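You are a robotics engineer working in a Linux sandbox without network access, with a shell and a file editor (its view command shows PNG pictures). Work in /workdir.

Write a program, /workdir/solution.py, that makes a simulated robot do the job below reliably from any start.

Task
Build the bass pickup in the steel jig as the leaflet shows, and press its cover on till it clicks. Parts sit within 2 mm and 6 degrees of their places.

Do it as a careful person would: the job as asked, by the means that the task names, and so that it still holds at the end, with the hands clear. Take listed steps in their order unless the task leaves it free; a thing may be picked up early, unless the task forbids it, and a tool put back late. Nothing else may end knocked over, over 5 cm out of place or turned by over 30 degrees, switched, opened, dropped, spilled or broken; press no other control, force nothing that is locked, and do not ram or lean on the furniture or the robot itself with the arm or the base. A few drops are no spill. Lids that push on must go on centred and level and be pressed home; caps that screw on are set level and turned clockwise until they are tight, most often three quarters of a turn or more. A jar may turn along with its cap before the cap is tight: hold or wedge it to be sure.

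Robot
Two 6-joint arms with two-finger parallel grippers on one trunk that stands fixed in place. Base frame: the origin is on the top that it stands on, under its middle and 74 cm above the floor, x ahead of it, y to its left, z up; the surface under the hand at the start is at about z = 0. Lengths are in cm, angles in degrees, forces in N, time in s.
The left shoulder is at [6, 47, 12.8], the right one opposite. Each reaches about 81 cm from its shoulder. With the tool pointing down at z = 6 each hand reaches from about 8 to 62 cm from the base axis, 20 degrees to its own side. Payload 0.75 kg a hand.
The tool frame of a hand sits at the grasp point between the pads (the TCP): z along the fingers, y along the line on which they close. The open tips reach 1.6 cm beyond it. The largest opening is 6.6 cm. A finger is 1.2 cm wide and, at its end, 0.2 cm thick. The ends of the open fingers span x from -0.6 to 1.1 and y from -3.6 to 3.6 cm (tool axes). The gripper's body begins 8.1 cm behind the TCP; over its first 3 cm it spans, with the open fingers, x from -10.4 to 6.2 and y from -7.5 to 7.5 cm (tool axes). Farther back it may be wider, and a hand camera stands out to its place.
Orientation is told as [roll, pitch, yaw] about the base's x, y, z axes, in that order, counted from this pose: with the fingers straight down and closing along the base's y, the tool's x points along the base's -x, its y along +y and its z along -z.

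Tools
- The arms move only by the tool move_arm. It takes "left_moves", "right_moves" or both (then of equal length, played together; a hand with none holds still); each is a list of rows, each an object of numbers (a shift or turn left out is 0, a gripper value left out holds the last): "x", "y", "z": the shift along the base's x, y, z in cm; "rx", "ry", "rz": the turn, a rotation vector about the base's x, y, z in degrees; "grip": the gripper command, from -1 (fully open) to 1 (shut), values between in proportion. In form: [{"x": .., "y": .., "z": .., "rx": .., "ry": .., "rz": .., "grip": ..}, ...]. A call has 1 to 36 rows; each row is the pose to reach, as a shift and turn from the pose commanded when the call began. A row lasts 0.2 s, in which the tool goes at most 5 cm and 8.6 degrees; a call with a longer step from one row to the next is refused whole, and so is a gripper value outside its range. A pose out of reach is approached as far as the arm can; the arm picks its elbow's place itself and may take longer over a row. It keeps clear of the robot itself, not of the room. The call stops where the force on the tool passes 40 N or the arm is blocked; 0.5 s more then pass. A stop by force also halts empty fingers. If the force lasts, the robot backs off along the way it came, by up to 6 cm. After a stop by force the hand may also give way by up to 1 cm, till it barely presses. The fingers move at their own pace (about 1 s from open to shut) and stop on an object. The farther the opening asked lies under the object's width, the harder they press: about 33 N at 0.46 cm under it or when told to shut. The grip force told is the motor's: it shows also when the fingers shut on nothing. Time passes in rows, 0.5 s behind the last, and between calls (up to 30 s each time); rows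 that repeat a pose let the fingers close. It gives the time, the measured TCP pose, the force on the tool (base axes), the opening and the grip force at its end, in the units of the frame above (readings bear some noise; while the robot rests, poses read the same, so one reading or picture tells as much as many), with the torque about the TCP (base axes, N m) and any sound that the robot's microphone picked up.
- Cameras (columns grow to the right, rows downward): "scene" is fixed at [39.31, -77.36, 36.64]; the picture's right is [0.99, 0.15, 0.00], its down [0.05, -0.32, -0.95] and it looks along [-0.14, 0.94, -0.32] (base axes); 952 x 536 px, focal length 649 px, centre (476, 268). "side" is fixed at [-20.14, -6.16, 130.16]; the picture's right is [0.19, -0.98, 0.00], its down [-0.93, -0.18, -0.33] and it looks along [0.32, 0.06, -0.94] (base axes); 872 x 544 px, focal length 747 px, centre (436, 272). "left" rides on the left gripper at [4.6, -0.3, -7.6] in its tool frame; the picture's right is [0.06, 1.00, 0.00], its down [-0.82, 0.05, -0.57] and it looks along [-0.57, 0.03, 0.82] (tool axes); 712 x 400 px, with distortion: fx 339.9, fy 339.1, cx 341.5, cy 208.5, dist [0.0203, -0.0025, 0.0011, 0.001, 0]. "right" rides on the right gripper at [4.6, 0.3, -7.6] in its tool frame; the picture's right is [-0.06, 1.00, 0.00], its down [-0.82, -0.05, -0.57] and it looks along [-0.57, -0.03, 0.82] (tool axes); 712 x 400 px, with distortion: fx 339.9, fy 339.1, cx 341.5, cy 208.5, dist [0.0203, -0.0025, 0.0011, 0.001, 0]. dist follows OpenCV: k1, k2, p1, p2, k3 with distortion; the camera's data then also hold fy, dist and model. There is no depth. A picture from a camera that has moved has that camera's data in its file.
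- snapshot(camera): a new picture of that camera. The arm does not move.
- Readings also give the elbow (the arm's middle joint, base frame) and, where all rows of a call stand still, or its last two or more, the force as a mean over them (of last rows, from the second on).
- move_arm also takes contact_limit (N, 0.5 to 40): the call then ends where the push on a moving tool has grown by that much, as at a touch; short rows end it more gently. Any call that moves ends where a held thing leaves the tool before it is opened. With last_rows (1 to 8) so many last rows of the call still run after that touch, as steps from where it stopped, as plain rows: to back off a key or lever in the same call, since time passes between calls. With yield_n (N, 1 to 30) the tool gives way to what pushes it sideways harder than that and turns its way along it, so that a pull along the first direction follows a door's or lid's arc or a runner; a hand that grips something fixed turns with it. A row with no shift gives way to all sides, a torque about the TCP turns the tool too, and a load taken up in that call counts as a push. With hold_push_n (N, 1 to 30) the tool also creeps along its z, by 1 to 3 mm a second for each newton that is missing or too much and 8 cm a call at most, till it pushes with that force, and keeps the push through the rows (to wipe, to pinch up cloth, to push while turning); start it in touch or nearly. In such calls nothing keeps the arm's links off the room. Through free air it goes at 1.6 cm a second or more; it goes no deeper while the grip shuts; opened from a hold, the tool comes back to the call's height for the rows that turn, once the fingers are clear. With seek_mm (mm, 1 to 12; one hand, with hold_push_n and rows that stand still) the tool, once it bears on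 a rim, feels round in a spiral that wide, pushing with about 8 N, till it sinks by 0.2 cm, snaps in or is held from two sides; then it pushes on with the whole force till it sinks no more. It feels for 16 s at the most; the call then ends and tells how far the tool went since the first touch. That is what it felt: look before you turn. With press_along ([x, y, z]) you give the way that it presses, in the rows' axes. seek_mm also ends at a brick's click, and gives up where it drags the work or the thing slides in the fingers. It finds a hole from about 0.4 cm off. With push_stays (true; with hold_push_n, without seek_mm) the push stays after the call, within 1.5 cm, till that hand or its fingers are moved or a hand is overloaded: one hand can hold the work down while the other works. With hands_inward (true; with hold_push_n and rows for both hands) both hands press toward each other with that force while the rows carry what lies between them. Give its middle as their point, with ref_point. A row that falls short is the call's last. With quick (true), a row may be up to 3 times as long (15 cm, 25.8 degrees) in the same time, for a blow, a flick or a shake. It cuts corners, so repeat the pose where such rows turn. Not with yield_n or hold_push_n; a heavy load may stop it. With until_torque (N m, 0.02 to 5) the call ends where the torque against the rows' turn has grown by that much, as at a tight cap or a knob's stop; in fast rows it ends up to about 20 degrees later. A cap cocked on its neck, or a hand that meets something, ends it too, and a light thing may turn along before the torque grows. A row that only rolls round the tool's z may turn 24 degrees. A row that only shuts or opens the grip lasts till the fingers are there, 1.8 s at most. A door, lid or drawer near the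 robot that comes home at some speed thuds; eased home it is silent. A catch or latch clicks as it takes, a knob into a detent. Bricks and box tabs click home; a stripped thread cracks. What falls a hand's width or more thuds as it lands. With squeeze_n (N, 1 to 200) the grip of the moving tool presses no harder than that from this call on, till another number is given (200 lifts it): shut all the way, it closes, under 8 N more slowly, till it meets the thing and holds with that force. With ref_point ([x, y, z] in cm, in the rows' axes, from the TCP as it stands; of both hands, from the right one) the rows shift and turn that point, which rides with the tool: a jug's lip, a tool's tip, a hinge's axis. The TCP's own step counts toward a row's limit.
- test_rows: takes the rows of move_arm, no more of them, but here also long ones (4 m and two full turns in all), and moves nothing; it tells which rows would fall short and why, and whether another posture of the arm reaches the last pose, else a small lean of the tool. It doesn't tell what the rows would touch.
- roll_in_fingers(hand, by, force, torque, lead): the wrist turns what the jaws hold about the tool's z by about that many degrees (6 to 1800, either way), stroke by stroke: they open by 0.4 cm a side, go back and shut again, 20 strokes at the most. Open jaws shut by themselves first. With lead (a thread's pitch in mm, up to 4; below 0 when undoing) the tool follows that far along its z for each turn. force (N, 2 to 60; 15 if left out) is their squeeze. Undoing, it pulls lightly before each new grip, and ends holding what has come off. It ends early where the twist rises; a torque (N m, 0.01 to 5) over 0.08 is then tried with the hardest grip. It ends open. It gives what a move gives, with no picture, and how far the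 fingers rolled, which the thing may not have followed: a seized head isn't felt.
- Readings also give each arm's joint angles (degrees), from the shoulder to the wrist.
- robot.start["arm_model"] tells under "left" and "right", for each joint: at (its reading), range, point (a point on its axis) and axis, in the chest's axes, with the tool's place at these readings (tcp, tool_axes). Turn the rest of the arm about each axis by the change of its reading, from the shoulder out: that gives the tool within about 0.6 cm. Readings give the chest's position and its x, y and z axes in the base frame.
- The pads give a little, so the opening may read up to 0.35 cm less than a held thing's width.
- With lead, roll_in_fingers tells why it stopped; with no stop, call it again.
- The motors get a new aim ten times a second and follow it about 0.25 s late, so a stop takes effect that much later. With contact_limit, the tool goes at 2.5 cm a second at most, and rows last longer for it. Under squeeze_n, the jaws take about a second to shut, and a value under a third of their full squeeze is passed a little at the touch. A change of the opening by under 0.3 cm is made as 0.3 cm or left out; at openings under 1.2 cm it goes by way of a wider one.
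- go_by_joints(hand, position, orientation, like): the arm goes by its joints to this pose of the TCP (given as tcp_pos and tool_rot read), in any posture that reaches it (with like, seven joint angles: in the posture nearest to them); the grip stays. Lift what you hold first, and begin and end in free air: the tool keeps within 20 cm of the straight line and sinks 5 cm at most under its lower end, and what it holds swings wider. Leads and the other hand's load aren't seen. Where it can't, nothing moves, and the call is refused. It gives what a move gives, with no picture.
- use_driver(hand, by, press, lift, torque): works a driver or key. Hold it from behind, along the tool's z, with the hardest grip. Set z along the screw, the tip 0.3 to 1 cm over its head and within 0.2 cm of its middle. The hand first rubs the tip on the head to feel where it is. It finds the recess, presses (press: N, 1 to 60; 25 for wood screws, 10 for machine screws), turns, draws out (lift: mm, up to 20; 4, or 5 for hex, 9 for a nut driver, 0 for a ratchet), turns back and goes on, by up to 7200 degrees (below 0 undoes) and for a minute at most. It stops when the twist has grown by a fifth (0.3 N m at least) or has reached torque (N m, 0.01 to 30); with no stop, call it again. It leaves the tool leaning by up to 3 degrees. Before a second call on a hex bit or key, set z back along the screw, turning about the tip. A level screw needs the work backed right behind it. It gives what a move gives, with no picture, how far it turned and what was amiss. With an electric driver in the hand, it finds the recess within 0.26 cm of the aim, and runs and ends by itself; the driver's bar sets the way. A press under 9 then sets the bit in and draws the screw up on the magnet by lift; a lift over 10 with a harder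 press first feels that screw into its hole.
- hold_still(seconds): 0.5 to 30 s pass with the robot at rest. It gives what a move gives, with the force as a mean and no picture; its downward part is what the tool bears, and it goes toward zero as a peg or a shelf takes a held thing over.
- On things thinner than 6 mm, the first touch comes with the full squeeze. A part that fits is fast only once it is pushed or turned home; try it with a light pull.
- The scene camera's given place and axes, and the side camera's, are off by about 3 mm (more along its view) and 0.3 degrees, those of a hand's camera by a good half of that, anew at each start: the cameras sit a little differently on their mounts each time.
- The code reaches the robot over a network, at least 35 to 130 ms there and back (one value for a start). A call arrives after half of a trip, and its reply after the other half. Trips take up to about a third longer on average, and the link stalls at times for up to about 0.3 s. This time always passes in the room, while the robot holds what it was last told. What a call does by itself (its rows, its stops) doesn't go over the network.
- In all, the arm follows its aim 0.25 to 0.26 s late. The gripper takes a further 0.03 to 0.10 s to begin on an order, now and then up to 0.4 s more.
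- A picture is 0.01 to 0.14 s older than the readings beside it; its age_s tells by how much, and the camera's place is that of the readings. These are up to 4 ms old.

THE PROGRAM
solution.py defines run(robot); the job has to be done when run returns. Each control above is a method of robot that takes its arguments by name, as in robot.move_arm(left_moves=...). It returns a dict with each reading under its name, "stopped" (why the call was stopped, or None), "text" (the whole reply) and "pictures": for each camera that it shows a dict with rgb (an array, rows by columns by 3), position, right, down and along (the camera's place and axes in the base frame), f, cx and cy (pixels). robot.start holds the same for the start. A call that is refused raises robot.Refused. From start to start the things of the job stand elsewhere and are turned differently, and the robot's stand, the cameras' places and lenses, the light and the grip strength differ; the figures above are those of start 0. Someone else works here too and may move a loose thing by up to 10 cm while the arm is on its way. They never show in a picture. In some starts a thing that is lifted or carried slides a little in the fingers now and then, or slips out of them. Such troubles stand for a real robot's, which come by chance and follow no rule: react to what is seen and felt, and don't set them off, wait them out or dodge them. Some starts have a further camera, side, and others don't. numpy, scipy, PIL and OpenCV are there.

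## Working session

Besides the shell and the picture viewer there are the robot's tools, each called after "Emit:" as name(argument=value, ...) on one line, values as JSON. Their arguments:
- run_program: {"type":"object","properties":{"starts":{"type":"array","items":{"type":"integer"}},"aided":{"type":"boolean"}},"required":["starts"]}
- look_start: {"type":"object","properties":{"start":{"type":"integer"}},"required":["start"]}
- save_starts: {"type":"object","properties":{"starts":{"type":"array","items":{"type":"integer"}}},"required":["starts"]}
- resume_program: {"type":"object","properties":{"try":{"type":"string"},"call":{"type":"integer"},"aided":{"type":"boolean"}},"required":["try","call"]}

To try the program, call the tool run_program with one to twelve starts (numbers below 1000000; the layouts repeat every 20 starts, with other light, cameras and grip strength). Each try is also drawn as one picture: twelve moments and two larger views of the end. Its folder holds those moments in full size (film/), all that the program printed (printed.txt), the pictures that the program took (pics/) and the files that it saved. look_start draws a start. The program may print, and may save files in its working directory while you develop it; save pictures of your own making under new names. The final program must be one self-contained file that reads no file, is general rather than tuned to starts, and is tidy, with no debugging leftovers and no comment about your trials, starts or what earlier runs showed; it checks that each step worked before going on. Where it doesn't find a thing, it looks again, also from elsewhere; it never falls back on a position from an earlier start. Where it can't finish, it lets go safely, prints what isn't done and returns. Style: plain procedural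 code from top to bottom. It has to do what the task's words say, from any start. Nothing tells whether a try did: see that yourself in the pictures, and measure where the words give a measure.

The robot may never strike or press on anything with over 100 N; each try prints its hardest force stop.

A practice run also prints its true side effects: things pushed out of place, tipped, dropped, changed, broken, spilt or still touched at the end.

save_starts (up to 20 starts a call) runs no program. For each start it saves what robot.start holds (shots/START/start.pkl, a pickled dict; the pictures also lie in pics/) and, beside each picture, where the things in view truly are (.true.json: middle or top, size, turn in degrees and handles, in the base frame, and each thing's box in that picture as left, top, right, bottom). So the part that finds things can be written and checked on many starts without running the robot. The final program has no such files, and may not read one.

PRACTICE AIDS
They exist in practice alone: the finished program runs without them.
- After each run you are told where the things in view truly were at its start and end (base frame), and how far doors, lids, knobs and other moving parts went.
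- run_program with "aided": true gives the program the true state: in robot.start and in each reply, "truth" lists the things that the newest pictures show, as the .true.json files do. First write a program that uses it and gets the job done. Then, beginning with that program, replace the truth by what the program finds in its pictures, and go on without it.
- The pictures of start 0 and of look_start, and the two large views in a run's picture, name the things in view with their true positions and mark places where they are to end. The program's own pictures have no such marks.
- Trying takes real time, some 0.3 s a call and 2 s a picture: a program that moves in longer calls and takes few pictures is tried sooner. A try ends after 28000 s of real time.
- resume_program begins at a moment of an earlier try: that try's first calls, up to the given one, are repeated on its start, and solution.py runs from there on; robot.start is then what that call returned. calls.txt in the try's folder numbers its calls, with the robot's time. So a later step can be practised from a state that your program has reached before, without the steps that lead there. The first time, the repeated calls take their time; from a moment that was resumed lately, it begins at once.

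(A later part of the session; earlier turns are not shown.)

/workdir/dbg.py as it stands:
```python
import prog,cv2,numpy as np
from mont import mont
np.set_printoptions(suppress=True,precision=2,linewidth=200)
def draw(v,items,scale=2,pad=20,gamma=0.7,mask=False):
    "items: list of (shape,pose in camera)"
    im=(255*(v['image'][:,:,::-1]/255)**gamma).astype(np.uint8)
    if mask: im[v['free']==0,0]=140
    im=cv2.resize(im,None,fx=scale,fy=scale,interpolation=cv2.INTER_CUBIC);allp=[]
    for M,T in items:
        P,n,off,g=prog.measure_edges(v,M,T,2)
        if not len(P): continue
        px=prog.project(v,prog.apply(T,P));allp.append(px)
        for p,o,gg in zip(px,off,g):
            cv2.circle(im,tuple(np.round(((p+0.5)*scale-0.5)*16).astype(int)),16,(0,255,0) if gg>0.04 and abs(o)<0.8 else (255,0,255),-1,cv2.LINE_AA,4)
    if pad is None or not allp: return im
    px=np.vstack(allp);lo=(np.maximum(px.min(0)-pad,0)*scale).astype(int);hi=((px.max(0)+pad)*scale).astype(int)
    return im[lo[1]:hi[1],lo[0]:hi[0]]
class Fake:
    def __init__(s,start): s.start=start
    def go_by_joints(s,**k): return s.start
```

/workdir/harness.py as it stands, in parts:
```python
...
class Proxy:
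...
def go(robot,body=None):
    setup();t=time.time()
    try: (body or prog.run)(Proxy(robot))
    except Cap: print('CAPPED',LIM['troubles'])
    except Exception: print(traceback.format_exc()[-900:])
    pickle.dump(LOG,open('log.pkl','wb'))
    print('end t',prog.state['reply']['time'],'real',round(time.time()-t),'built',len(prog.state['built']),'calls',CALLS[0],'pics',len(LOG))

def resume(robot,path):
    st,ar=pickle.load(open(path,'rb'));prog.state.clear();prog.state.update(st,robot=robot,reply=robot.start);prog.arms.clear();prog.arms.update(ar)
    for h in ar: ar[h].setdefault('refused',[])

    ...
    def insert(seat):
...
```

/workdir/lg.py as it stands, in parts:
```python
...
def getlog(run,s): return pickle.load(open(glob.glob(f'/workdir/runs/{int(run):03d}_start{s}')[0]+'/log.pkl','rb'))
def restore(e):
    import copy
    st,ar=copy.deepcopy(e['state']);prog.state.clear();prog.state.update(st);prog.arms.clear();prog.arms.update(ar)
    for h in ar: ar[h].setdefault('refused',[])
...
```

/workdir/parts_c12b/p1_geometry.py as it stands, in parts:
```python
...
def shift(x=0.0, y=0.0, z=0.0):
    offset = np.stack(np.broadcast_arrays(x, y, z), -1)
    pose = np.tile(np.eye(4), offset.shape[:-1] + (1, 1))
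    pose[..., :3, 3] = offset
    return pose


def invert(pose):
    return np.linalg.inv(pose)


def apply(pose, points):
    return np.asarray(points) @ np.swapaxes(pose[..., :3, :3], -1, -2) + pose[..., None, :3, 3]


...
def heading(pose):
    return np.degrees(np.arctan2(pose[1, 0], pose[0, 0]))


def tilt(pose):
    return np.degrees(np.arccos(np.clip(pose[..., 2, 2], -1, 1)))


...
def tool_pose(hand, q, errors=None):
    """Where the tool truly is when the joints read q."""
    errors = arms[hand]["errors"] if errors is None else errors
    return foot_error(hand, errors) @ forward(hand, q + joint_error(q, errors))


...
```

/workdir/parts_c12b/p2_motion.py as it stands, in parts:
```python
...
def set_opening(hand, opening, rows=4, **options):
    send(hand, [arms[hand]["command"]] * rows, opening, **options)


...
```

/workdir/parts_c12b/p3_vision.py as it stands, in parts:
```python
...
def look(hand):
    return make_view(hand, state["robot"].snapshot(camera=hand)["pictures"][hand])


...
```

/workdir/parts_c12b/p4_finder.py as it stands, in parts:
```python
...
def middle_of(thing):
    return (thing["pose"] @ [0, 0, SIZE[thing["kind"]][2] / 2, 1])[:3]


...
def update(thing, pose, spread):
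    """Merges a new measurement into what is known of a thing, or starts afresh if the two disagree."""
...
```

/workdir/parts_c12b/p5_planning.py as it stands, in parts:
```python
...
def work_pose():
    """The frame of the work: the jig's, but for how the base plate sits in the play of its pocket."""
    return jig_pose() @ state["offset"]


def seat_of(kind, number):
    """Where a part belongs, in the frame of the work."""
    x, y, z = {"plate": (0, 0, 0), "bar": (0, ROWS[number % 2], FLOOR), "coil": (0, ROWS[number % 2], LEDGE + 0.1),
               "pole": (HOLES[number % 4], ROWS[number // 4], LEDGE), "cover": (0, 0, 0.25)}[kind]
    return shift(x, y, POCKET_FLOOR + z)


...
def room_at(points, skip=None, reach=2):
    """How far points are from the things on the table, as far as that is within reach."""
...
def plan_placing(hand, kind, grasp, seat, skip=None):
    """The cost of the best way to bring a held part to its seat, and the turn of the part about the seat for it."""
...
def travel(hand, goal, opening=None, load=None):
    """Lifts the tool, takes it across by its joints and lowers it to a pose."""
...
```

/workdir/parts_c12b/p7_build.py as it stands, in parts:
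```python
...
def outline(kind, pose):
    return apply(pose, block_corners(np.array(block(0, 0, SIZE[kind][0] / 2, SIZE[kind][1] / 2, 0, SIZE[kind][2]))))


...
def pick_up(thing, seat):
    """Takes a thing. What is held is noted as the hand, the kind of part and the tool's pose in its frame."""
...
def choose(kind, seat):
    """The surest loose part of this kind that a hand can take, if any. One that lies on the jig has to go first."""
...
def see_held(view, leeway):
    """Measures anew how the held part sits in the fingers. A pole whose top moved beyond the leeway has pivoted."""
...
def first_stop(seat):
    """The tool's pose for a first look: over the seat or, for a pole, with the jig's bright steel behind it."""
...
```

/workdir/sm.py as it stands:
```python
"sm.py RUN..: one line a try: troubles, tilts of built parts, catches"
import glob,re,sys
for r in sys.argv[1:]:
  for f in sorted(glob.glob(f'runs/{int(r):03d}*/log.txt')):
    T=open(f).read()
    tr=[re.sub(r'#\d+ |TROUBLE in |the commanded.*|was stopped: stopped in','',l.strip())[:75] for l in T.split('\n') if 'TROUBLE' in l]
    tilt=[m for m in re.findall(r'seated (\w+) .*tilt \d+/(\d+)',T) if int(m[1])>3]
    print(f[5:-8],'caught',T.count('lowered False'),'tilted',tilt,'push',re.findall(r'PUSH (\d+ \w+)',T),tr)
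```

```bash
cd /workdir; cat parts/p6*.py; cat harness.py; cat dev_wrapper.py; cat lg.py; cat lf.sh
```

```text
# ---------------------------------------------------------------- looking around

LANES = {"left": (36, 23, 10), "right": (-30, -18, -6)}


def sweep(hand, rows, aside=0):
    """Takes pictures of one side of the table from some rows of viewpoints."""
    take_turn(hand)
    views, lanes = [], LANES[hand]
    for x in rows:
        for y in lanes:
            travel(hand, viewpoint(x, y + aside * SIDE[hand], 20, 30 if x < 20 else 25), WIDEST)
            views.append(look(hand))
        lanes = lanes[::-1]
    return views


def looking_at(x, y, z, distance, pitch, yaw):
    """The tool's pose at which its camera has a point at some distance, just over the fingertips in its picture."""
    return viewpoint(x, y, z, pitch, yaw) @ shift(0.34 * distance - 4.6, 0, 7.6 - 0.94 * distance)


def study_jig(hand):
    """Looks at the jig from several sides, which tells the errors of this arm."""
    take_turn(hand)
    pitch, swing, x, y = grid([-20, -5, 10, 25], [0, -20, 20], [-2, 0, 2], [-3, 0, 3])
    for yaw, distance, liked in ((0, 21, 25), (90, 17, 10), (130, 20, -5), (-90, 17, -5), (-45, 19, 10)):
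        tools = looking_at(state["jig"][0] + x, state["jig"][1] + y, 2, distance, pitch, yaw * SIDE[hand] + swing)
        cost = (posture_cost(hand, tools) + ((pitch - liked) / 25) ** 2 + (swing / 30) ** 2 + (np.hypot(x, y) / 4) ** 2
                + np.where(room_around(tools, WIDEST) > 2.5, 0, np.inf))
        if np.isfinite(cost.min()):
            travel(hand, tools[cost.argmin()], WIDEST)
            sight_jig(look(hand))
    if len(arms[hand]["jig sightings"]) < 2 or not arms[hand]["finger sightings"]:
        raise Trouble("the %s camera cannot make out the jig and its own fingers" % hand)


def survey():
    """Finds the jig, calibrates both arms on it and maps the table."""
    for hand in SIDE:
        first = make_view(hand, state["robot"].start["pictures"][hand])
        park(hand)
        sight_fingers([first, look(hand)])
    views = []
    for aside in (0, -6):
        for hand in SIDE:
            views += sweep(hand, (14 - aside, 30), aside)
            sight_fingers(views[-6:])
            for view in views[-6:]:
                sight_jig(view)
        if "jig" in state:
            break
    else:
        raise Trouble("the jig is nowhere to be seen")
    map_table(views)
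    for hand in ("right", "left"):
        take_turn(hand)
        if state["leaflet"][0] > 44:
            views += sweep(hand, (min(state["leaflet"][0] - 8, 46),))
        study_jig(hand)
    map_table(views)
    notice(views)


def look_at(x, y, height, liked=25):
    """Looks down on a place with the tool's pitch near a liked one, at first sight from nearly over it."""
    pitch, yaw, back, aside = grid([25, 10, -5], [0, -35, 35], [0, -4, -8, 4], [0, -4, 4])
    tools = shift(x + back, y + aside) @ turn(2, yaw) @ viewpoint(-0.45 * (25 - pitch) - 2, 0, height, pitch)
    cost = (((liked - pitch) / 25) ** 2 + (yaw / 70) ** 2 + (back / 5) ** 2 + (aside / 5) ** 2
            + np.where(room_around(tools, WIDEST) > 2, 0, np.inf))
    costs = {hand: cost + posture_cost(hand, tools) + 1.5 * (hand != state["working"])
             + np.where(tools[:, 1, 3] * SIDE[hand] > -22, 0, np.inf) for hand in SIDE}
    hand = min(costs, key=lambda hand: costs[hand].min())
    if not np.isfinite(costs[hand].min()):
        return []
    take_turn(hand)
    travel(hand, tools[costs[hand].argmin()], WIDEST)
    return [look(hand)]


def look_about(point):
    """Looks for things that have come to lie near a place."""
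    notice([view for aside in (-6, 6) for view in look_at(point[0], point[1] + aside, 16)])


def search(kind, attempt):
    """Looks over the table again, from new places, until another part of this kind shows."""
    known, side = len(loose(kind)), -1 if kind in ("pole", "cover") else 1
    rows = np.arange(12 + 4 * (attempt % 3), min(state["leaflet"][0] + 3, 56), 12)
    for lane in (1, 2, 3, 0, -1, -2, -3):
        for x in rows:
            notice(look_at(x, state["jig"][1] + side * (11 * lane + 4 * (attempt % 3 - 1)), 15))
            if len(loose(kind)) > known:
                return
        rows = rows[::-1]


"dev only: logs what prog does"
import sys,time,pickle,copy,traceback,builtins;sys.path.insert(0,'/workdir')
import numpy as np,prog,cv2
cv2.setNumThreads(1)
class Cap(BaseException): pass
LIM={'t0':time.time(),'troubles':0,'max':14,'real':2700}
np.set_printoptions(suppress=True,precision=2,linewidth=200)
LOG=[];CALLS=[0];LINES=[];TRUTH=[[]]
NAME={'plate':'base plate','bar':'ferrite bar','coil':'wound coil','upright coil':'wound coil','upturned coil':'wound coil','pole':'pole piece','lying pole':'pole piece','cover':'pickup cover'}
def say(*a):
    l='%4.0f #%d v%d '%(prog.state['reply']['time'],CALLS[0],len(LOG)-1)+' '.join(str(x) for x in a)
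    open('log.txt','a').write(l+'\n')
def snap_state(): return copy.deepcopy(({k:v for k,v in prog.state.items() if k not in('robot','reply')},prog.arms))
def wrap(name,after=None,before=None):
    if not hasattr(prog,name): return
    f=getattr(prog,name)
    def g(*a,**k):
        if before: before(*a,**k)
        try: r=f(*a,**k)
        except prog.Trouble as e:
            if not getattr(e,'said',0): say('TROUBLE in',name,e);e.said=1;LIM['troubles']+=name!='plan_grasp'
            raise
        if after: after(r,*a,**k)
        return r
    setattr(prog,name,g)
class Proxy:
    def __init__(s,r): s.r=r;s.start=r.start;s.Refused=r.Refused
    def __getattr__(s,n):
        f=getattr(s.r,n)
        def g(**k):
            if LIM['troubles']>LIM['max'] or time.time()-LIM['t0']>LIM['real']: raise Cap()
            CALLS[0]+=1;r=f(**k)
            if n=='snapshot':
                h=k['camera'];p=dict(r['pictures'][h]);import cv2
                p['png']=cv2.imencode('.png',p.pop('rgb'),[cv2.IMWRITE_PNG_COMPRESSION,1])[1];TRUTH[0]=r.get('truth') or []
                LOG.append(dict(hand=h,pic=p,q=prog.read_joints(h) if h in prog.SIDE else 0,opening=prog.read_opening(h) if h in prog.SIDE else 0,state=snap_state(),fits=[],truth=r.get('truth'),call=CALLS[0],by=sys._getframe(2).f_code.co_name))
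            elif 'hold_push_n' in k: say('PUSH',k['hold_push_n'],r.get('heard'),r['stopped'],r['left_force'],r['right_force'])
            elif n=='move_arm' and ('short' in r['text'] or 'reach' in r['text']): say('SHORT',[l for l in r['text'].split('\n') if 'short' in l or 'reach' in l],[prog.read_joints(h).round(0) for h in prog.SIDE if h+'_moves' in k],[prog.read_pose(h)[:3,3] for h in prog.SIDE if h+'_moves' in k])
            elif r.get('stopped') or r.get('heard'):
                say('REPLY',n,r.get('stopped'),r.get('heard'))
            return r
        return g
def tw(T):
    t=prog.to_twist(T);return 'mm %s deg %s'%(np.round(t[:3]*10,1),np.round(np.degrees(t[3:]),1))
def tr(kind,pose):
    T=TRUTH[0]['things'] if isinstance(TRUTH[0],dict) else TRUTH[0]
    m=prog.apply(pose,[[0,0,0.9 if kind=='plate' else prog.SIZE[kind][2]/2]])[0]
    T=[t for t in T if t.get('name')==NAME[kind]]
    if not T: return ''
    t=min(T,key=lambda t:np.linalg.norm(m-t['centre']));return '| est-true %s tilt %.0f/%s'%(np.round(m-t['centre'],1),prog.tilt(pose),t.get('tilt'))
def setup():
    best={};P=prog;S=prog.state
    def mer(r,m): best.setdefault('l',[]).append((r,m['share'],m['count']))
    wrap('merit',mer)
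    def b():
        m=max(best.get('l',[(0,0,0)]));return 'sh %.2f/%d'%m[1:]
    def clr(*a,**k): best.clear()
    def keep(tag,shape,pose): LOG[-1]['fits'].append((tag,shape,pose))
    N={}
    def work(r,v,*a): keep('work',P.work_model(['jig']+S['built']),r);N['work']='work %s off %s %s'%(np.round((P.invert(P.work_pose())@P.camera_pose(v)@r)[:3,3]*10,1),np.round(S['offset'][:2,3]*10,1),b())
    wrap('see_work',work,clr)
    def h0(v,*a): clr();N['g']=S['held'][2]
    def held(r,v,*a):
        h,k,g=S['held'];keep('held',P.HELD_POLE if k=='pole' else P.MODELS[k],P.invert(g@P.camera_mount(h)))
        say('   held',tw(N['g']@P.invert(g)),b(),'pinch',P.apply(g,[P.PINCH])[0],'w',v['opening'])
    wrap('see_held',held,h0)
    wrap('take_aim',lambda r,*a:say('  aim side %.2f h %.2f'%r[1:],N.pop('top',''),N['work'],tr(S['held'][1],P.tool_now(S['held'][0])@P.invert(S['held'][2])),'F',S['reply'][S['held'][0]+'_force']))
    wrap('see_again',lambda r,v,t:(keep('again',t['kind'],P.invert(P.camera_pose(v))@t['pose']),say('  again %.2f'%r,t['kind'],P.middle_of(t),b(),tr(t['kind'],t['pose']))),clr)
    wrap('settle',lambda r,*a,**k:say('   settle mm',np.round(r[:3]*10,1),np.round(np.degrees(r[3:]),1)))
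    wrap('pick_up',lambda r,t,*a:say(' picked',S['held'][0],'w',P.read_opening(S['held'][0]),'pinch',P.apply(S['held'][2],[P.PINCH])[0],'axis',S['held'][2][:3,2],'q',P.read_joints(S['held'][0]).round(0)))
    wrap('release_height',lambda r,*a:say('   lift %.2f'%r))
    wrap('clear_place',lambda r,h,k,*a:say(' place',k,r[:2,3],round(P.heading(r))))
    wrap('see_seated',lambda r,v,k,s:(r is not None and keep('insp',k,LOG[-1]['fits'][-1][2]@s@r),say(' seated',k,None if r is None else tw(r),b(),tr(k,P.work_pose()@s@(np.eye(4) if r is None else r)))))
    wrap('holds_pole',lambda r,v,s:say(' hole',s[:2,3],r))
    wrap('see_astray',lambda r,v,k,s:(r is not None and [LOG[-len(v)+i].__setitem__('fits',[('astray',k,P.invert(P.camera_pose(w))@P.work_pose()@r)]) for i,w in enumerate(v)],say(' astray',k,None if r is None else tw(r),b(),'' if r is None else tr(k,P.work_pose()@r))),clr)
    wrap('lower',lambda r,*a:say('  lowered',r is not None,'%.2f'%a[-1]));wrap('see_pole_top',lambda r,v,*a:N.update(top='top %.2f %.2f'%(r[0]['share'],r[1])))
    def check(k='press',n=0):
        say('PART',k,n);pickle.dump(snap_state(),open('ck_%d.pkl'%CALLS[0],'wb'))
    wrap('fit_part',None,check);wrap('press_cover',lambda r:say('clicked',r),check)
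    def things(): return ' '.join('%s%s%.2f'%(t['kind'][:2],np.round(P.middle_of(t),1),t['merit']) for t in S['things'])
    wrap('survey',lambda r:say('survey jig',S['jig'],'leaflet',np.round(S['leaflet'],1),[(p[:2,3],round(P.heading(p)),h) for p,h in S['boards']],[len(P.arms[h]['jig sightings']) for h in P.SIDE],things()))
    wrap('look_about',lambda r,p:say(' looked about',p,things()))
    wrap('look_over_jig',lambda r,k:say(' over jig',k,[(P.middle_of(t),round(P.heading(t['pose'])),round(t['merit'],2),tr(k,t['pose'])) for t in S['things'] if 'astray' in t],[n for kk,n in S['built'] if kk==k]))
    wrap('search',lambda r,*a:say(' searched',a,things()))
    for n in ('insert','glide','travel','send','plan_grasp','approach','inspect','put_down'): wrap(n)
def go(robot,body=None):
    setup();t=time.time()
    try: (body or prog.run)(Proxy(robot))
    except Cap: print('CAPPED',LIM['troubles'])
    except Exception: print(traceback.format_exc()[-900:])
    pickle.dump(LOG,open('log.pkl','wb'))
    print('end t',prog.state['reply']['time'],'real',round(time.time()-t),'built',len(prog.state['built']),'calls',CALLS[0],'pics',len(LOG))

def resume(robot,path):
    st,ar=pickle.load(open(path,'rb'));prog.state.clear();prog.state.update(st,robot=robot,reply=robot.start);prog.arms.clear();prog.arms.update(ar)
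    for h in ar: ar[h].setdefault('refused',[])

def inject(kinds,seed,once=True):
    "drops each part of these kinds once on the way to its seat"
    P=prog;S=P.state;real=P.insert;done=set();rng=np.random.default_rng(seed)
    def insert(seat):
        hand,kind,grasp=S['held'];key=(kind,len(S['built']))
        if key in done or not (kind in kinds or key in kinds): return real(seat)
        done.add(key)
        s=seat@P.plan_placing(hand,kind,grasp,P.work_pose()@seat)[1]
        goal=P.first_stop(s);start=P.tool_now(hand);d=(start-goal)[:3,3]*[1,1,0];L=np.linalg.norm(d)
        back=rng.uniform(0,1)**1.3*(3 if kind=='pole' else 8);share=min(back/L,0.9)
        q=P.joints_for(hand,goal)*(1-share)+P.joints_for(hand,start)*share
        load=P.outline(kind,P.invert(grasp))
        at=P.raised(P.tool_pose(hand,q)[None],np.vstack(P.gripper_points(P.read_opening(hand))+(load,)))[0]
        P.travel(hand,at,load=load);P.set_opening(hand,min(P.SIZE[kind][1]+1.0,6.6));P.set_opening(hand,0)
        say('INJECTED',kind,'back %.1f'%back)
        if P.holds(hand,kind): return real(seat)
        raise P.Trouble('dropped the '+kind)
    P.insert=insert

def flips():
    "pretends once for each coil that it is upturned, and stops after the coils"
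    P=prog;S=P.state;real=P.shows_underside;done=set()
    def f(view,pose):
        r=real(view,pose);key=0;say('  underside',r,'' if key in done else 'FORCED')
        if key not in done: done.add(key);return True
        return r
    P.shows_underside=f
    P.STEPS[:]=P.STEPS[:5];P.press_cover=lambda:True

def from_checkpoint(robot,path,kinds=(),seed=0):
    def body(r):
        resume(r,path);P=prog
        inject(kinds,seed)
        try:
            P.build()
            if not P.steps_left() and P.press_cover(): print('CLICKED')
        except P.Trouble as e: print(e)
        P.withdraw()
    go(robot,body)
import sys;sys.path.insert(0,'/workdir')
import harness
def run(robot): harness.go(robot)
import sys;sys.path.insert(0,'/workdir')
import pickle,glob,cv2,numpy as np,prog
from dbg import *
def getlog(run,s): return pickle.load(open(glob.glob(f'/workdir/runs/{int(run):03d}_start{s}')[0]+'/log.pkl','rb'))
def restore(e):
    import copy
    st,ar=copy.deepcopy(e['state']);prog.state.clear();prog.state.update(st);prog.arms.clear();prog.arms.update(ar)
    for h in ar: ar[h].setdefault('refused',[])
def view(e,keepstate=False):
    if not keepstate: restore(e)
    h=e['hand'];q=e['q'] if 'q' in e else prog.backward(h,prog.picture_pose(e['pic'])@prog.invert(prog.arms[h]['mount']))
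    keep=prog.read_joints,prog.read_opening;prog.read_joints=lambda h:q;prog.read_opening=lambda h:e['opening']
    v=prog.make_view(h,dict(e['pic'],rgb=cv2.imdecode(e['pic']['png'],1)));prog.read_joints,prog.read_opening=keep
    return v
def shp(s): return prog.MODELS[s] if isinstance(s,str) else s
if __name__=='__main__':
    # lg.py RUN START SCALE[:x0:y0:x1:y1] k...
    L=getlog(sys.argv[1],sys.argv[2]);ks=[int(k) for k in sys.argv[4:]];a=sys.argv[3].split(':');sc=float(a[0])
    x0,y0,x1,y1=[int(int(v)*sc) for v in (a[1:] or (0,0,712,400))]
    ims=[draw(view(L[k]),[(shp(f[1]),f[2]) for f in L[k]['fits']],scale=sc,pad=None)[y0:y1,x0:x1] for k in ks]
    mont(ims,max(1,int(1600/(x1-x0))),'/workdir/tmp/v.png',1,ks)
#!/bin/bash
# lf.sh RUN START FROM_T TO_T
awk -v a=$3 -v b=$4 '$1>=a && $1<=b' runs/$(printf %03d $1)_start$2/log.txt | grep -v "lift" | sed 's/off \[[^]]*\]//; s/  */ /g; s/est-true/e-t/' | cut -c1-${W:-175}
```

```bash
cd /workdir; python3 sm.py 56; tail -60 runs/056_start143/log.txt | cut -c1-220; ls runs/056_start143
```

```text
056_start140 caught 0 tilted [] push ['22 snap'] []
056_start141 caught 0 tilted [] push ['22 snap'] []
056_start142 caught 0 tilted [] push ['22 snap'] []
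056_start143 caught 1 tilted [] push [] ['793 v133 see_held the cover cannot be made out in the fingers', '827 v136 see_work the work in the jig cannot be made out', '863 v139 glide the right arm cannot reach there', '908 v144 glide the right arm cannot reach there', '948 v147 see_work the work in the jig cannot be made out', '984 v150 see_work the work in the jig cannot be made out', '1027 v154 see_work the work in the jig cannot be made out', '1067 v158 see_work the work in the jig cannot be made out', '1108 v162 glide the right arm cannot reach there', '1152 v166 glide the right arm cannot reach there', '1189 v169 glide the right arm cannot reach there', '1229 v172 see_work the work in the jig cannot be made out', '1264 v175 see_work the work in the jig cannot be made out', '1311 v180 see_work the work in the jig cannot be made out']
056_start144 caught 1 tilted [] push ['22 snap'] []
056_start145 caught 2 tilted [] push ['22 snap'] []
056_start146 caught 2 tilted [] push ['22 snap'] []
056_start147 caught 1 tilted [] push ['22 snap'] ['381 v72 approach the pole is not where it was']
056_start148 caught 0 tilted [] push ['22 snap'] []
056_start149 caught 0 tilted [] push ['22 snap'] []
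056_start150 caught 0 tilted [] push ['22 snap'] ['313 v58 approach the coil is not where it was']
056_start151 caught 0 tilted [] push [] ['334 v57 approach the coil is not where it was', '774 v128 see_work the work in the jig cannot be made out', '818 v134 approach the cover is not where it was', '990 v177 see_work the work in the jig cannot be made out', '1042 v183 approach the cover is not where it was', '1059 v187 plan_grasp neither hand can take the cover where it lies']
1105 #574 v161   aim side 0.43 h 2.80  work [2.5 0.7 1.7] off [0.5 0.8] sh 0.41/23 | est-true [-0.4 -0.1  0.1] tilt 1/1 F [-1.7, -5.3, -2.0]
1108 #576 v161    settle mm [-0.1 -0.8  1.1] [-0.   0.1 -0. ]
1108 #577 v162    held mm [-0. -0.  0.] deg [-0.  0.  0.] sh 0.80/167 pinch [-3.2   0.    1.42] w 5.01
1108 #577 v162   aim side 2.01 h 1.74  work [10.7 19.2  9.9] off [0.5 0.8] sh 0.48/32 | est-true [-0.4 -0.1  0.2] tilt 0/0 F [4.3, 11.7, 2.0]
1108 #577 v162 TROUBLE in glide the right arm cannot reach there
1108 #577 v162  place cover [31.  0.] 90
1119 #581 v162    settle mm [ 0.5 -1.3 -2.1] [-0.3  0.1 -0.1]
1123 #583 v162 PART cover 0
1128 #585 v163   again 0.14 cover [30.98  0.11  1.24] sh 0.96/177 | est-true [-0.3 -0.2  0. ] tilt 0/0
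1133 #587 v164   again 0.07 cover [30.96  0.13  1.3 ] sh 0.81/177 | est-true [-0.3 -0.2  0.1] tilt 0/0
1143 #593 v164    settle mm [-0.9 -0.7 -0.3] [-0.1  0.3  0.1]
1145 #594 v164  picked right w 5.01 pinch [-3.13  0.    1.43] axis [ 0.  0. -1.] q [ 61.  36.  74.   0.  67. -30.]
1148 #596 v165    held mm [0.1 0.3 0.5] deg [0.4 0.1 0.4] sh 0.80/167 pinch [-3.15 -0.01  1.37] w 5.01
1148 #596 v165   aim side 0.55 h 2.55  work [5.6 0.1 4. ] off [0.5 0.8] sh 0.54/20 | est-true [-0.4 -0.1  0.2] tilt 1/0 F [0.5, 1.4, 0.2]
1152 #599 v166    held mm [ 0. -0. -0.] deg [ 0. -0.  0.] sh 0.80/167 pinch [-3.15 -0.    1.37] w 5.01
1152 #599 v166   aim side 1.93 h 2.33  work [12.7 18.6  9.6] off [0.5 0.8] sh 0.58/24 | est-true [-0.4 -0.   0.1] tilt 0/0 F [1.5, 3.3, 4.8]
1152 #599 v166 TROUBLE in glide the right arm cannot reach there
1152 #599 v166  place cover [31.  0.] 90
1163 #603 v166    settle mm [ 0.4 -1.2 -2.2] [-0.4  0.1 -0.1]
1167 #605 v166 PART cover 0
1172 #607 v167   again 0.11 cover [30.98  0.06  1.23] sh 0.98/177 | est-true [-0.3 -0.2  0. ] tilt 0/0
1177 #609 v168   again 0.07 cover [30.97  0.09  1.29] sh 0.82/177 | est-true [-0.3 -0.2  0.1] tilt 0/0
1183 #612 v168    settle mm [ 0.9 -0.4 -0.4] [-0.  -0.  -0.1]
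1185 #613 v168  picked right w 5.01 pinch [-3.16  0.    1.44] axis [ 0.  0. -1.] q [ 61.  36.  74.   0.  67. -30.]
1189 #615 v169    held mm [ 0.8 -0.2  0.8] deg [ 0.1 -0.1 -0.4] sh 0.81/167 pinch [-3.24 -0.    1.37] w 5.01
1189 #615 v169   aim side 2.66 h 2.67  work [15.4 19.6  7.5] off [0.5 0.8] sh 0.49/37 | est-true [-0.4 -0.1  0.2] tilt 0/0 F [0.2, 1.0, 1.1]
1189 #615 v169 TROUBLE in glide the right arm cannot reach there
1189 #615 v169  place cover [31.  0.] 90
1199 #619 v169    settle mm [-0.5 -0.9 -2.5] [-0.5  0.4 -0. ]
1203 #621 v169 PART cover 0
1209 #623 v170   again 0.10 cover [31.04  0.03  1.24] sh 0.96/177 | est-true [-0.4 -0.2  0. ] tilt 0/0
1213 #625 v171   again 0.06 cover [31.04  0.05  1.3 ] sh 0.81/177 | est-true [-0.4 -0.1  0.1] tilt 0/0
1223 #631 v171    settle mm [-0.5  0.6 -0.6] [ 0.2  0.  -0.1]
1225 #632 v171  picked right w 5.01 pinch [-3.25  0.    1.46] axis [-0.  0. -1.] q [ 61.  36.  74.   0.  67. -30.]
1229 #634 v172    held mm [-0.6  0.2  0.3] deg [0.2 0.2 0.3] sh 0.82/167 pinch [-3.2  -0.    1.42] w 5.01
1229 #634 v172 TROUBLE in see_work the work in the jig cannot be made out
1229 #634 v172  place cover [31.  0.] 90
1239 #638 v172    settle mm [-1.  -1.3 -2.4] [-0.4  0.3  0.1]
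1243 #640 v172 PART cover 0
1248 #642 v173   again 0.17 cover [31.11  0.09  1.23] sh 0.98/177 | est-true [-0.4 -0.2  0. ] tilt 0/0
1253 #644 v174   again 0.04 cover [31.11  0.09  1.28] sh 0.82/177 | est-true [-0.4 -0.2  0.1] tilt 0/0
1259 #647 v174    settle mm [-0.6  0.3 -0.9] [-0.1 -0.  -0.1]
1260 #648 v174  picked right w 5.01 pinch [-3.23  0.    1.49] axis [ 0.  0. -1.] q [ 61.  36.  74.   0.  67. -30.]
1264 #650 v175    held mm [-0.8  0.1 -2. ] deg [0.1 4.3 0.2] sh 0.83/167 pinch [-3.26 -0.    1.46] w 5.01
1264 #650 v175 TROUBLE in see_work the work in the jig cannot be made out
1264 #650 v175  place cover [31.  0.] 90
1275 #654 v175    settle mm [-0.4 -1.  -2. ] [-0.4  0.2 -0. ]
1279 #656 v175 PART cover 0
1285 #658 v176   again 0.10 cover [31.05  0.05  1.22] sh 0.97/177 | est-true [-0.4 -0.2  0. ] tilt 0/0
1289 #660 v177   again 0.07 cover [31.06  0.08  1.28] sh 0.83/177 | est-true [-0.3 -0.2  0.1] tilt 0/0
1296 #663 v177    settle mm [-0.2 -0.5 -1. ] [-0.2  0.2 -0.1]
1298 #664 v177  picked right w 5.01 pinch [-3.15  0.    1.5 ] axis [ 0.  0. -1.] q [ 61.  36.  74.   0.  67. -30.]
1302 #666 v178    held mm [0.2 0.2 0.7] deg [0.2 0.1 0.2] sh 0.81/167 pinch [-3.17 -0.    1.42] w 5.01
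1302 #666 v178   aim side 0.58 h 2.78  work [2.9 0.7 2.9] off [0.5 0.8] sh 0.46/21 | est-true [-0.4 -0.1  0.1] tilt 1/0 F [1.7, 4.1, -0.7]
1306 #669 v179    held mm [-0.  0.  0.] deg [0.1 0.  0. ] sh 0.81/167 pinch [-3.17 -0.    1.42] w 5.01
1306 #669 v179   aim side 1.44 h 2.73  work [ 4.5 15.3  3.3] off [0.5 0.8] sh 1.00/12 | est-true [-0.4 -0.1  0.2] tilt 0/0 F [0.8, 2.7, 4.2]
1311 #672 v180    held mm [ 0. -0.  0.] deg [-0.1  0.  -0. ] sh 0.82/167 pinch [-3.17 -0.    1.42] w 5.01
1311 #672 v180 TROUBLE in see_work the work in the jig cannot be made out
1311 #672 v180  place cover [31.  0.] 90
1321 #676 v180    settle mm [ 0.  -1.1 -2.3] [-0.5  0.2 -0. ]
calls.txt
ck_105.pkl
ck_132.pkl
ck_151.pkl
ck_185.pkl
ck_216.pkl
ck_240.pkl
ck_263.pkl
ck_284.pkl
ck_307.pkl
ck_330.pkl
ck_354.pkl
ck_374.pkl
ck_389.pkl
ck_417.pkl
ck_435.pkl
ck_451.pkl
ck_467.pkl
ck_489.pkl
ck_508.pkl
ck_525.pkl
ck_546.pkl
ck_564.pkl
ck_583.pkl
ck_605.pkl
ck_621.pkl
ck_64.pkl
ck_640.pkl
ck_656.pkl
ck_87.pkl
film
film.png
log.pkl
log.txt
pics
printed.txt
solution.py
```

```bash
cd /workdir; grep -n "PART cover" -A 14 runs/056_start143/log.txt | head -30 | cut -c1-240; echo; grep -n "PART cover" -A 22 runs/056_start151/log.txt | head -40 | cut -c1-240; sed -n '415,440p' runs/056_start143/calls.txt | cut -c1-260
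```

```text
245: 764 #417 v130 PART cover 0
246- 776 #420 v131   again 0.05 cover [ 33.03 -25.9    1.99] sh 0.99/177 | est-true [-0.6 -0.3  0.2] tilt 7/7
247- 780 #422 v132   again 0.02 cover [ 33.04 -25.91   1.97] sh 0.88/177 | est-true [-0.6 -0.3  0.2] tilt 7/7
248- 786 #426 v132    settle mm [-0.4 -0.7 -0.5] [-0.2  0.1  0. ]
249- 788 #427 v132  picked right w 5.01 pinch [-3.12  0.    1.45] axis [ 0.  0. -1.] q [ 30.   7. 121.   9.  52. -66.]
250- 793 #429 v133 TROUBLE in see_held the cover cannot be made out in the fingers
251- 793 #429 v133  place cover [31.  0.] 90
252- 803 #433 v133    settle mm [ 1.  -3.1 -8.8] [-1.1  0.3 -0.3]
253: 807 #435 v133 PART cover 0
254- 812 #437 v134   again 0.54 cover [30.99  0.54  1.23] sh 0.98/177 | est-true [-0.4 -0.3  0. ] tilt 0/0
255- 816 #439 v135   again 0.09 cover [30.99  0.61  1.3 ] sh 0.82/177 | est-true [-0.4 -0.2  0.1] tilt 0/0
256- 822 #442 v135    settle mm [0.7 0.8 0.8] [-0.1 -0.1 -0. ]
257- 824 #443 v135  picked right w 5.01 pinch [-3.28  0.    1.32] axis [ 0.  0. -1.] q [ 61.  37.  73.   1.  68. -31.]
258- 827 #445 v136    held mm [-0.1 -0.4  0.5] deg [-0.2 -0.  -0.6] sh 0.81/166 pinch [-3.27  0.    1.27] w 5.01
259- 827 #445 v136 TROUBLE in see_work the work in the jig cannot be made out
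260- 827 #445 v136  place cover [31.  0.] 90
261- 838 #449 v136    settle mm [-0.6 -0.2 -2.6] [-0.7  0.3 -0.3]
262: 842 #451 v136 PART cover 0
263- 847 #453 v137   again 0.08 cover [31.01 -0.03  1.23] sh 0.97/177 | est-true [-0.4 -0.2  0. ] tilt 0/0
264- 851 #455 v138   again 0.07 cover [31.02 -0.01  1.29] sh 0.83/177 | est-true [-0.4 -0.2  0.1] tilt 0/0
265- 857 #458 v138    settle mm [ 1. -0.  1.] [ 0.1 -0.3 -0. ]
266- 859 #459 v138  picked right w 5.01 pinch [-3.2  0.   1.3] axis [-0.  0. -1.] q [ 61.  36.  74.   1.  67. -30.]
267- 863 #461 v139    held mm [ 0.3 -0.4  0.7] deg [-0.4  0.  -0.5] sh 0.83/167 pinch [-3.23  0.    1.23] w 5.01
268- 863 #461 v139   aim side 2.46 h 2.18  work [13.7 18.3  7.9] off [0.5 0.8] sh 0.60/30 | est-true [-0.3 -0.1  0.1] tilt 1/1 F [3.9, 11.2, 0.6]
269- 863 #461 v139 TROUBLE in glide the right arm cannot reach there
270- 863 #461 v139  place cover [31.  0.] 90
271- 874 #465 v139    settle mm [-0.3 -0.8 -2.2] [-0.3  0.3 -0.1]
272: 878 #467 v139 PART cover 0
273- 884 #469 v140   again 0.12 cover [31.06  0.08  1.23] sh 0.98/177 | est-true [-0.3 -0.2  0. ] tilt 0/0
274- 888 #471 v141   again 0.05 cover [31.06  0.09  1.28] sh 0.81/177 | est-true [-0.3 -0.2  0.1] tilt 0/0

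203: 737 #386 v123 PART cover 0
204- 746 #388 v124   again 0.02 cover [ 41.27 -12.64   2.24] sh 0.98/177 | est-true [ 0.1 -0.3  0.1] tilt 0/0
205- 750 #390 v125   again 0.02 cover [ 41.29 -12.64   2.25] sh 0.86/177 | est-true [ 0.1 -0.3  0.2] tilt 0/0
206- 756 #393 v125    settle mm [-0.5  0.7 -0.1] [ 0.1 -0.   0.1]
207- 758 #394 v125  picked right w 5.0 pinch [-3.17  0.    1.41] axis [-0.  0. -1.] q [46. 28. 86.  0. 65. 35.]
208- 764 #396 v126    held mm [ -5.9  -0.  -11.7] deg [ 1.3 17.5 -1. ] sh 0.91/166 pinch [-3.23  0.01  1.69] w 5.0
209- 764 #396 v126   aim side 3.45 h 2.49  work [7.  4.6 2. ] off [0.5 0.6] sh 0.93/87 | est-true [ 0.2 -0.3  0.1] tilt 18/18 F [5.7, -6.4, 3.0]
210- 769 #399 v127    held mm [-0.1  0.  -0. ] deg [-0.   0.1 -0.1] sh 0.92/166 pinch [-3.23 -0.    1.68] w 5.0
211- 769 #399 v127   aim side 2.65 h 2.87  work [ 6.8 21.1 10.1] off [0.5 0.6] sh 0.38/115 | est-true [ 0.2 -0.2  0.1] tilt 1/1 F [5.4, 2.6, 10.8]
212- 774 #402 v128    held mm [ 0.  0. -0.] deg [0. 0. 0.] sh 0.93/166 pinch [-3.23 -0.    1.68] w 5.0
213- 774 #402 v128 TROUBLE in see_work the work in the jig cannot be made out
214- 774 #402 v128  place cover [19.  0.] 90
215- 786 #406 v128    settle mm [  0.6  -8.2 -24.5] [-2.8  1.2 -0.8]
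216: 790 #408 v128 PART cover 0
217- 796 #410 v129   again inf cover [19.    0.    1.15] sh 0.22/177 | est-true [ 1.  -0.7 -2.2] tilt 0/20
218- 809 #417 v132  astray cover None sh 0.94/140 
219- 809 #417 v132  over jig cover [] []
220- 818 #421 v134  looked about [19.    0.    1.15] 
221- 818 #421 v134 TROUBLE in approach the cover is not where it was
222: 818 #421 v134 PART cover 0
223- 829 #427 v137  astray cover None sh 0.97/149 
224- 829 #427 v137  over jig cover [] []
225- 900 #470 v158  searched ('cover', 1) 
226: 900 #470 v158 PART cover 0
227- 912 #476 v161  astray cover None sh 0.85/152 
228- 912 #476 v161  over jig cover [] []
229- 955 #501 v173  searched ('cover', 2) co[18.   0.6  2.7]0.60
230: 955 #501 v173 PART cover 0
231- 965 #504 v174   again 0.50 cover [18.15  0.57  3.23] sh 0.93/172 | est-true [ 0.2 -0.1 -0.1] tilt 18/20
232- 969 #506 v175   again 0.11 cover [18.19  0.61  3.33] sh 0.95/177 | est-true [ 0.2 -0.1  0. ] tilt 19/20
233- 980 #512 v175    settle mm [1.1 0.5 0.4] [ 0.2 -0.2 -0. ]
234- 981 #513 v175  picked right w 5.0 pinch [-3.21  0.    1.54] axis [ 0.41  0.   -0.91] q [ 75.  12. 116.  -5.  20. -30.]
235- 986 #515 v176    held mm [ 0.  -0.9  0.3] deg [-1.2  0.6 -0.8] sh 0.94/166 pinch [-3.23  0.01  1.47] w 5.0
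236- 986 #515 v176   aim side 0.56 h 2.48  work [0.9 6.4 0.4] off [0.5 0.6] sh 0.44/55 | est-true [ 0.2 -0.2  0.2] tilt 1/2 F [-1.3, -3.2, -4.3]
237- 990 #518 v177    held mm [-0. -0.  0.] deg [-0.   0.1  0. ] sh 0.94/166 pinch [-3.23  0.01  1.47] w 5.0
238- 990 #518 v177 TROUBLE in see_work the work in the jig cannot be made out
239- 990 #518 v177  place cover [19.  0.] 90
240-1003 #522 v177    settle mm [ -1.6  -6.3 -22.2] [-2.2  1.1 -0.9]
241:1007 #524 v177 PART cover 0
242-1020 #528 v178   again inf cover [19.    0.    1.15] sh 0.16/166 | est-true [ 2.2 -1.4 -1.4] tilt 0/38
415 762.7 s move_arm
416 764.5 s move_arm
417 764.6 s snapshot
418 774.4 s move_arm
419 776.4 s move_arm
420 776.5 s snapshot
421 779.7 s move_arm
422 779.8 s snapshot
423 781.5 s move_arm
424 783.5 s move_arm
425 785.2 s move_arm
426 786.4 s move_arm
427 788.0 s move_arm
428 793.0 s move_arm
429 793.0 s snapshot
430 797.3 s move_arm
431 799.9 s move_arm
432 801.6 s move_arm
433 803.4 s move_arm
434 805.0 s move_arm
435 807.3 s move_arm
436 812.0 s move_arm
437 812.0 s snapshot
438 816.3 s move_arm
439 816.3 s snapshot
440 818.9 s move_arm
```

```bash
cd /workdir; cat > t73.py <<'E'
import sys
from lg import *
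P=prog
np.set_printoptions(suppress=True,precision=2,linewidth=200)
for run,s,k in ((56,143,133),(56,151,126)):
    L=getlog(run,s); e=L[k]; prev=L[k-1]
    restore(prev); th=[t for t in P.state['things'] if t['kind']=='cover'][0]
    restore(e); hand,kind,grasp=P.state['held']
    print(s,'jig',P.state['jig'],'leaflet',P.state['leaflet'],'cover',P.middle_of(th),P.heading(th['pose']))
    start=th['pose']@grasp
    P.tool_now=lambda h:start
    P.read_opening=lambda h:5.0
    out={}
    P.follow=lambda h,path,opening=None,learn=0:out.update(path=path)
    seat=P.seat_of('cover',0); seat=seat@P.plan_placing(hand,kind,grasp,P.work_pose()@seat)[1]
    load=P.outline(kind,P.invert(grasp))
    P.travel(hand,P.first_stop(seat),load=load)
    for q in out['path']:
        T=P.tool_pose(hand,q); part=T@P.invert(grasp); pts=P.apply(T,load)
        print(q.round(0),'mid',part[:3,3],'yaw %.0f tilt %.0f'%(P.heading(part),P.tilt(part)),'low %.2f'%pts[:,2].min(),'room %.2f'%P.room_at(pts,reach=9).min())
    print('actual q',e['q'])
E
python3 t73.py
```

```text
143 jig [19.63  2.94 89.3 ] leaflet (np.float64(37.5), np.float64(-20.0), np.float64(24.75)) cover [ 33.03 -25.9    1.99] 88.5519786768622
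[ 30.   6. 121.   9.  53. -65.] mid [ 32.92 -25.8    1.66] yaw 89 tilt 7 low 1.00 room 0.93
[ 30.   4. 119.   9.  57. -64.] mid [ 32.92 -25.8    3.55] yaw 89 tilt 7 low 2.89 room 2.82
[ 30.   2. 117.   8.  60. -64.] mid [ 32.92 -25.8    5.45] yaw 89 tilt 7 low 4.79 room 4.17
[ 30.   1. 117.   8.  62. -64.] mid [ 32.92 -25.8    6.26] yaw 89 tilt 7 low 5.60 room 4.61
[ 34.   4. 113.   8.  63. -59.] mid [ 33.08 -22.95   6.43] yaw 89 tilt 7 low 5.86 room 4.55
[ 39.   7. 108.   7.  64. -54.] mid [ 32.93 -19.99   6.55] yaw 89 tilt 6 low 6.05 room 4.58
[ 43.   9. 104.   6.  65. -49.] mid [ 32.45 -16.97   6.61] yaw 89 tilt 5 low 6.19 room 5.04
[ 48.  12. 100.   5.  66. -44.] mid [ 31.63 -13.9    6.62] yaw 89 tilt 5 low 6.28 room 5.17
[ 52.  15.  96.   4.  67. -40.] mid [ 30.47 -10.84   6.57] yaw 89 tilt 4 low 6.30 room 4.84
[ 57.  18.  92.   4.  68. -35.] mid [28.96 -7.83  6.47] yaw 89 tilt 3 low 6.27 room 4.67
[ 61.  21.  88.   3.  69. -30.] mid [27.11 -4.9   6.32] yaw 89 tilt 2 low 6.18 room 2.84
[ 66.  24.  84.   2.  71. -25.] mid [24.91 -2.09  6.13] yaw 89 tilt 2 low 6.04 room 1.61
[ 70.  26.  80.   1.  72. -21.] mid [22.39  0.55  5.89] yaw 89 tilt 1 low 5.85 room 1.32
[ 74.  29.  75.   0.  73. -16.] mid [19.55  2.99  5.6 ] yaw 89 tilt 0 low 5.60 room 1.50
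[ 74.  29.  76.   0.  72. -16.] mid [19.55  2.99  5.4 ] yaw 89 tilt 0 low 5.40 room 1.30
actual q [ 72.31  29.24  75.02  -1.53  72.75 -14.82]
151 jig [30.17  2.72 89.46] leaflet (np.float64(49.0), np.float64(-13.0), np.float64(31.25)) cover [ 41.27 -12.64   2.24] 12.94648794418684
[46. 28. 86.  1. 66. 35.] mid [ 41.27 -12.64   1.77] yaw 13 tilt 0 low 1.75 room 0.85
[46. 27. 85.  1. 68. 35.] mid [ 41.27 -12.64   3.36] yaw 13 tilt 0 low 3.33 room 2.43
[46. 26. 83.  1. 71. 35.] mid [ 41.27 -12.64   4.95] yaw 13 tilt 0 low 4.92 room 4.02
[46. 25. 82.  1. 72. 35.] mid [ 41.27 -12.64   5.63] yaw 13 tilt 0 low 5.60 room 4.60
[48. 26. 80.  1. 73. 30.] mid [ 40.68 -11.01   5.67] yaw 20 tilt 0 low 5.64 room 4.74
[49. 27. 78.  1. 73. 24.] mid [39.99 -9.4   5.7 ] yaw 27 tilt 0 low 5.67 room 4.77
[51. 29. 76.  1. 74. 19.] mid [39.21 -7.83  5.72] yaw 34 tilt 0 low 5.70 room 3.90
[52. 30. 74.  1. 75. 13.] mid [38.34 -6.3   5.73] yaw 41 tilt 0 low 5.71 room 3.73
[54. 31. 72.  1. 76.  8.] mid [37.38 -4.82  5.74] yaw 48 tilt 0 low 5.72 room 3.73
[55. 32. 70.  1. 77.  3.] mid [36.34 -3.39  5.73] yaw 55 tilt 0 low 5.72 room 3.73
[57. 33. 68.  1. 78. -3.] mid [35.23 -2.02  5.72] yaw 62 tilt 0 low 5.71 room 2.89
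[59. 34. 66.  1. 79. -8.] mid [34.05 -0.72  5.7 ] yaw 68 tilt 0 low 5.69 room 1.61
[ 60.  36.  64.   1.  79. -14.] mid [32.8   0.52  5.68] yaw 75 tilt 0 low 5.67 room 1.08
[ 62.  37.  62.   0.  80. -19.] mid [31.49  1.69  5.64] yaw 82 tilt 0 low 5.64 room 1.05
[ 63.  38.  60.   0.  81. -24.] mid [30.13  2.78  5.6 ] yaw 89 tilt 0 low 5.60 room 1.50
[ 63.  38.  61.   0.  81. -24.] mid [30.13  2.78  5.4 ] yaw 89 tilt 0 low 5.40 room 1.30
actual q [ 61.52  37.67  60.41  -0.9   80.98 -23.94]
```

View /workdir/runs/056_start143/film.png

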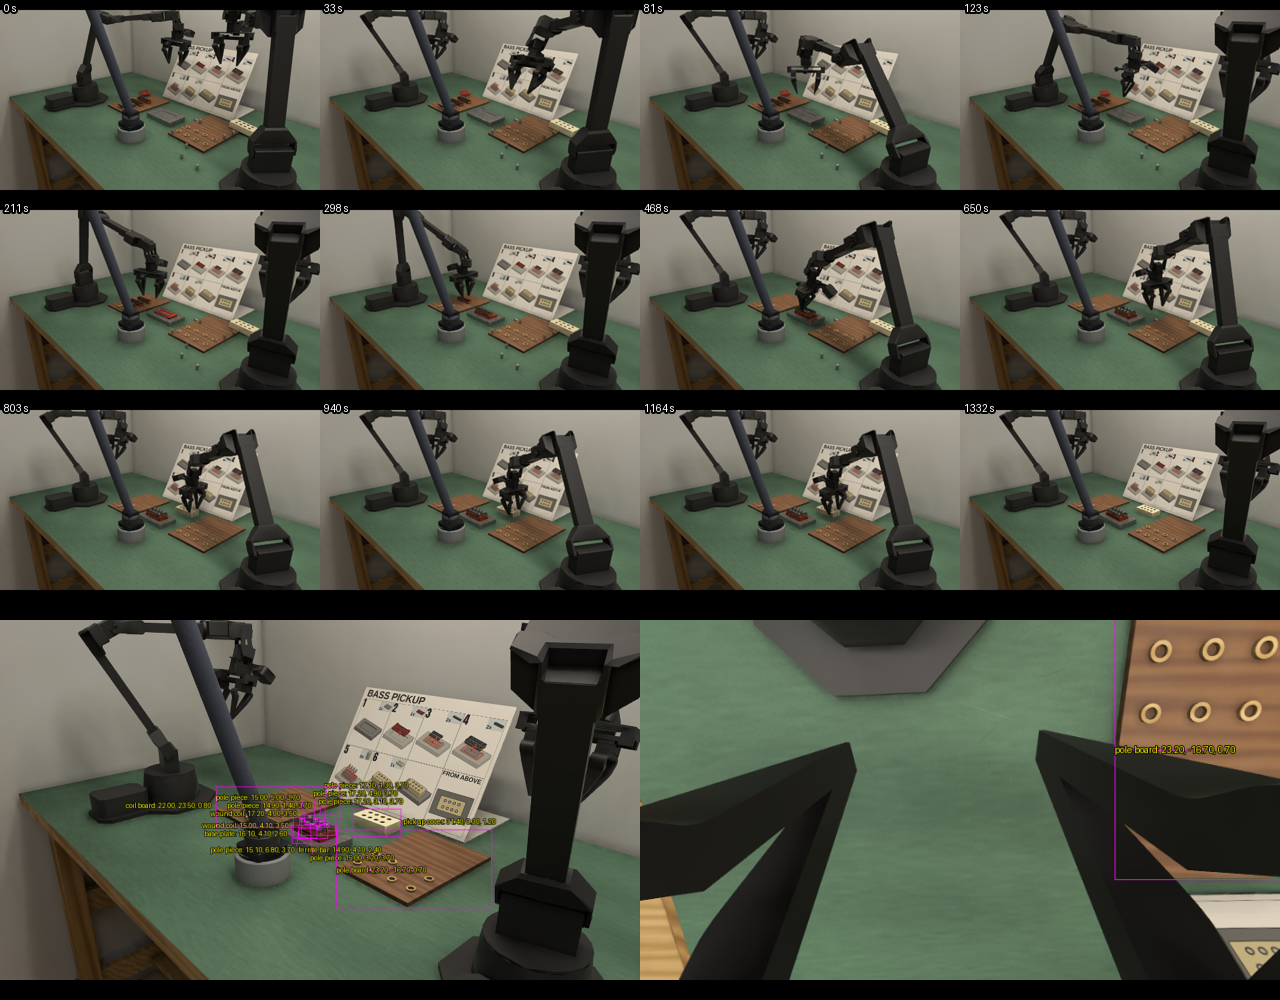

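```bash
cd /workdir; cat > solution.py <<'E'
import sys;sys.path.insert(0,'/workdir')
import harness,prog,numpy as np
P=prog
def run(robot):
    def body(r):
        harness.resume(r,'/workdir/runs/056_start143/ck_417.pkl')
        S=P.state
        seat=P.work_pose()@P.seat_of('cover',0)
        thing=P.choose('cover',seat);P.pick_up(thing,seat)
        hand,kind,grasp=S['held']
        seat=P.seat_of('cover',0);seat=seat@P.plan_placing(hand,kind,grasp,P.work_pose()@seat)[1]
        load=P.outline(kind,P.invert(grasp))
        P.travel(hand,P.shift(z=5)@P.first_stop(seat),load=np.vstack([load,load+[0,0,5]]))
        v=P.look(hand)
        r.snapshot(camera='scene')
        try: P.see_held(v,None)
        except P.Trouble as e: print(e)
        P.set_opening(hand,0,10)
        v=P.look(hand)
        try: P.see_held(v,None)
        except P.Trouble as e: print(e)
    harness.go(robot,body)
E
```

```text
(no output)
```

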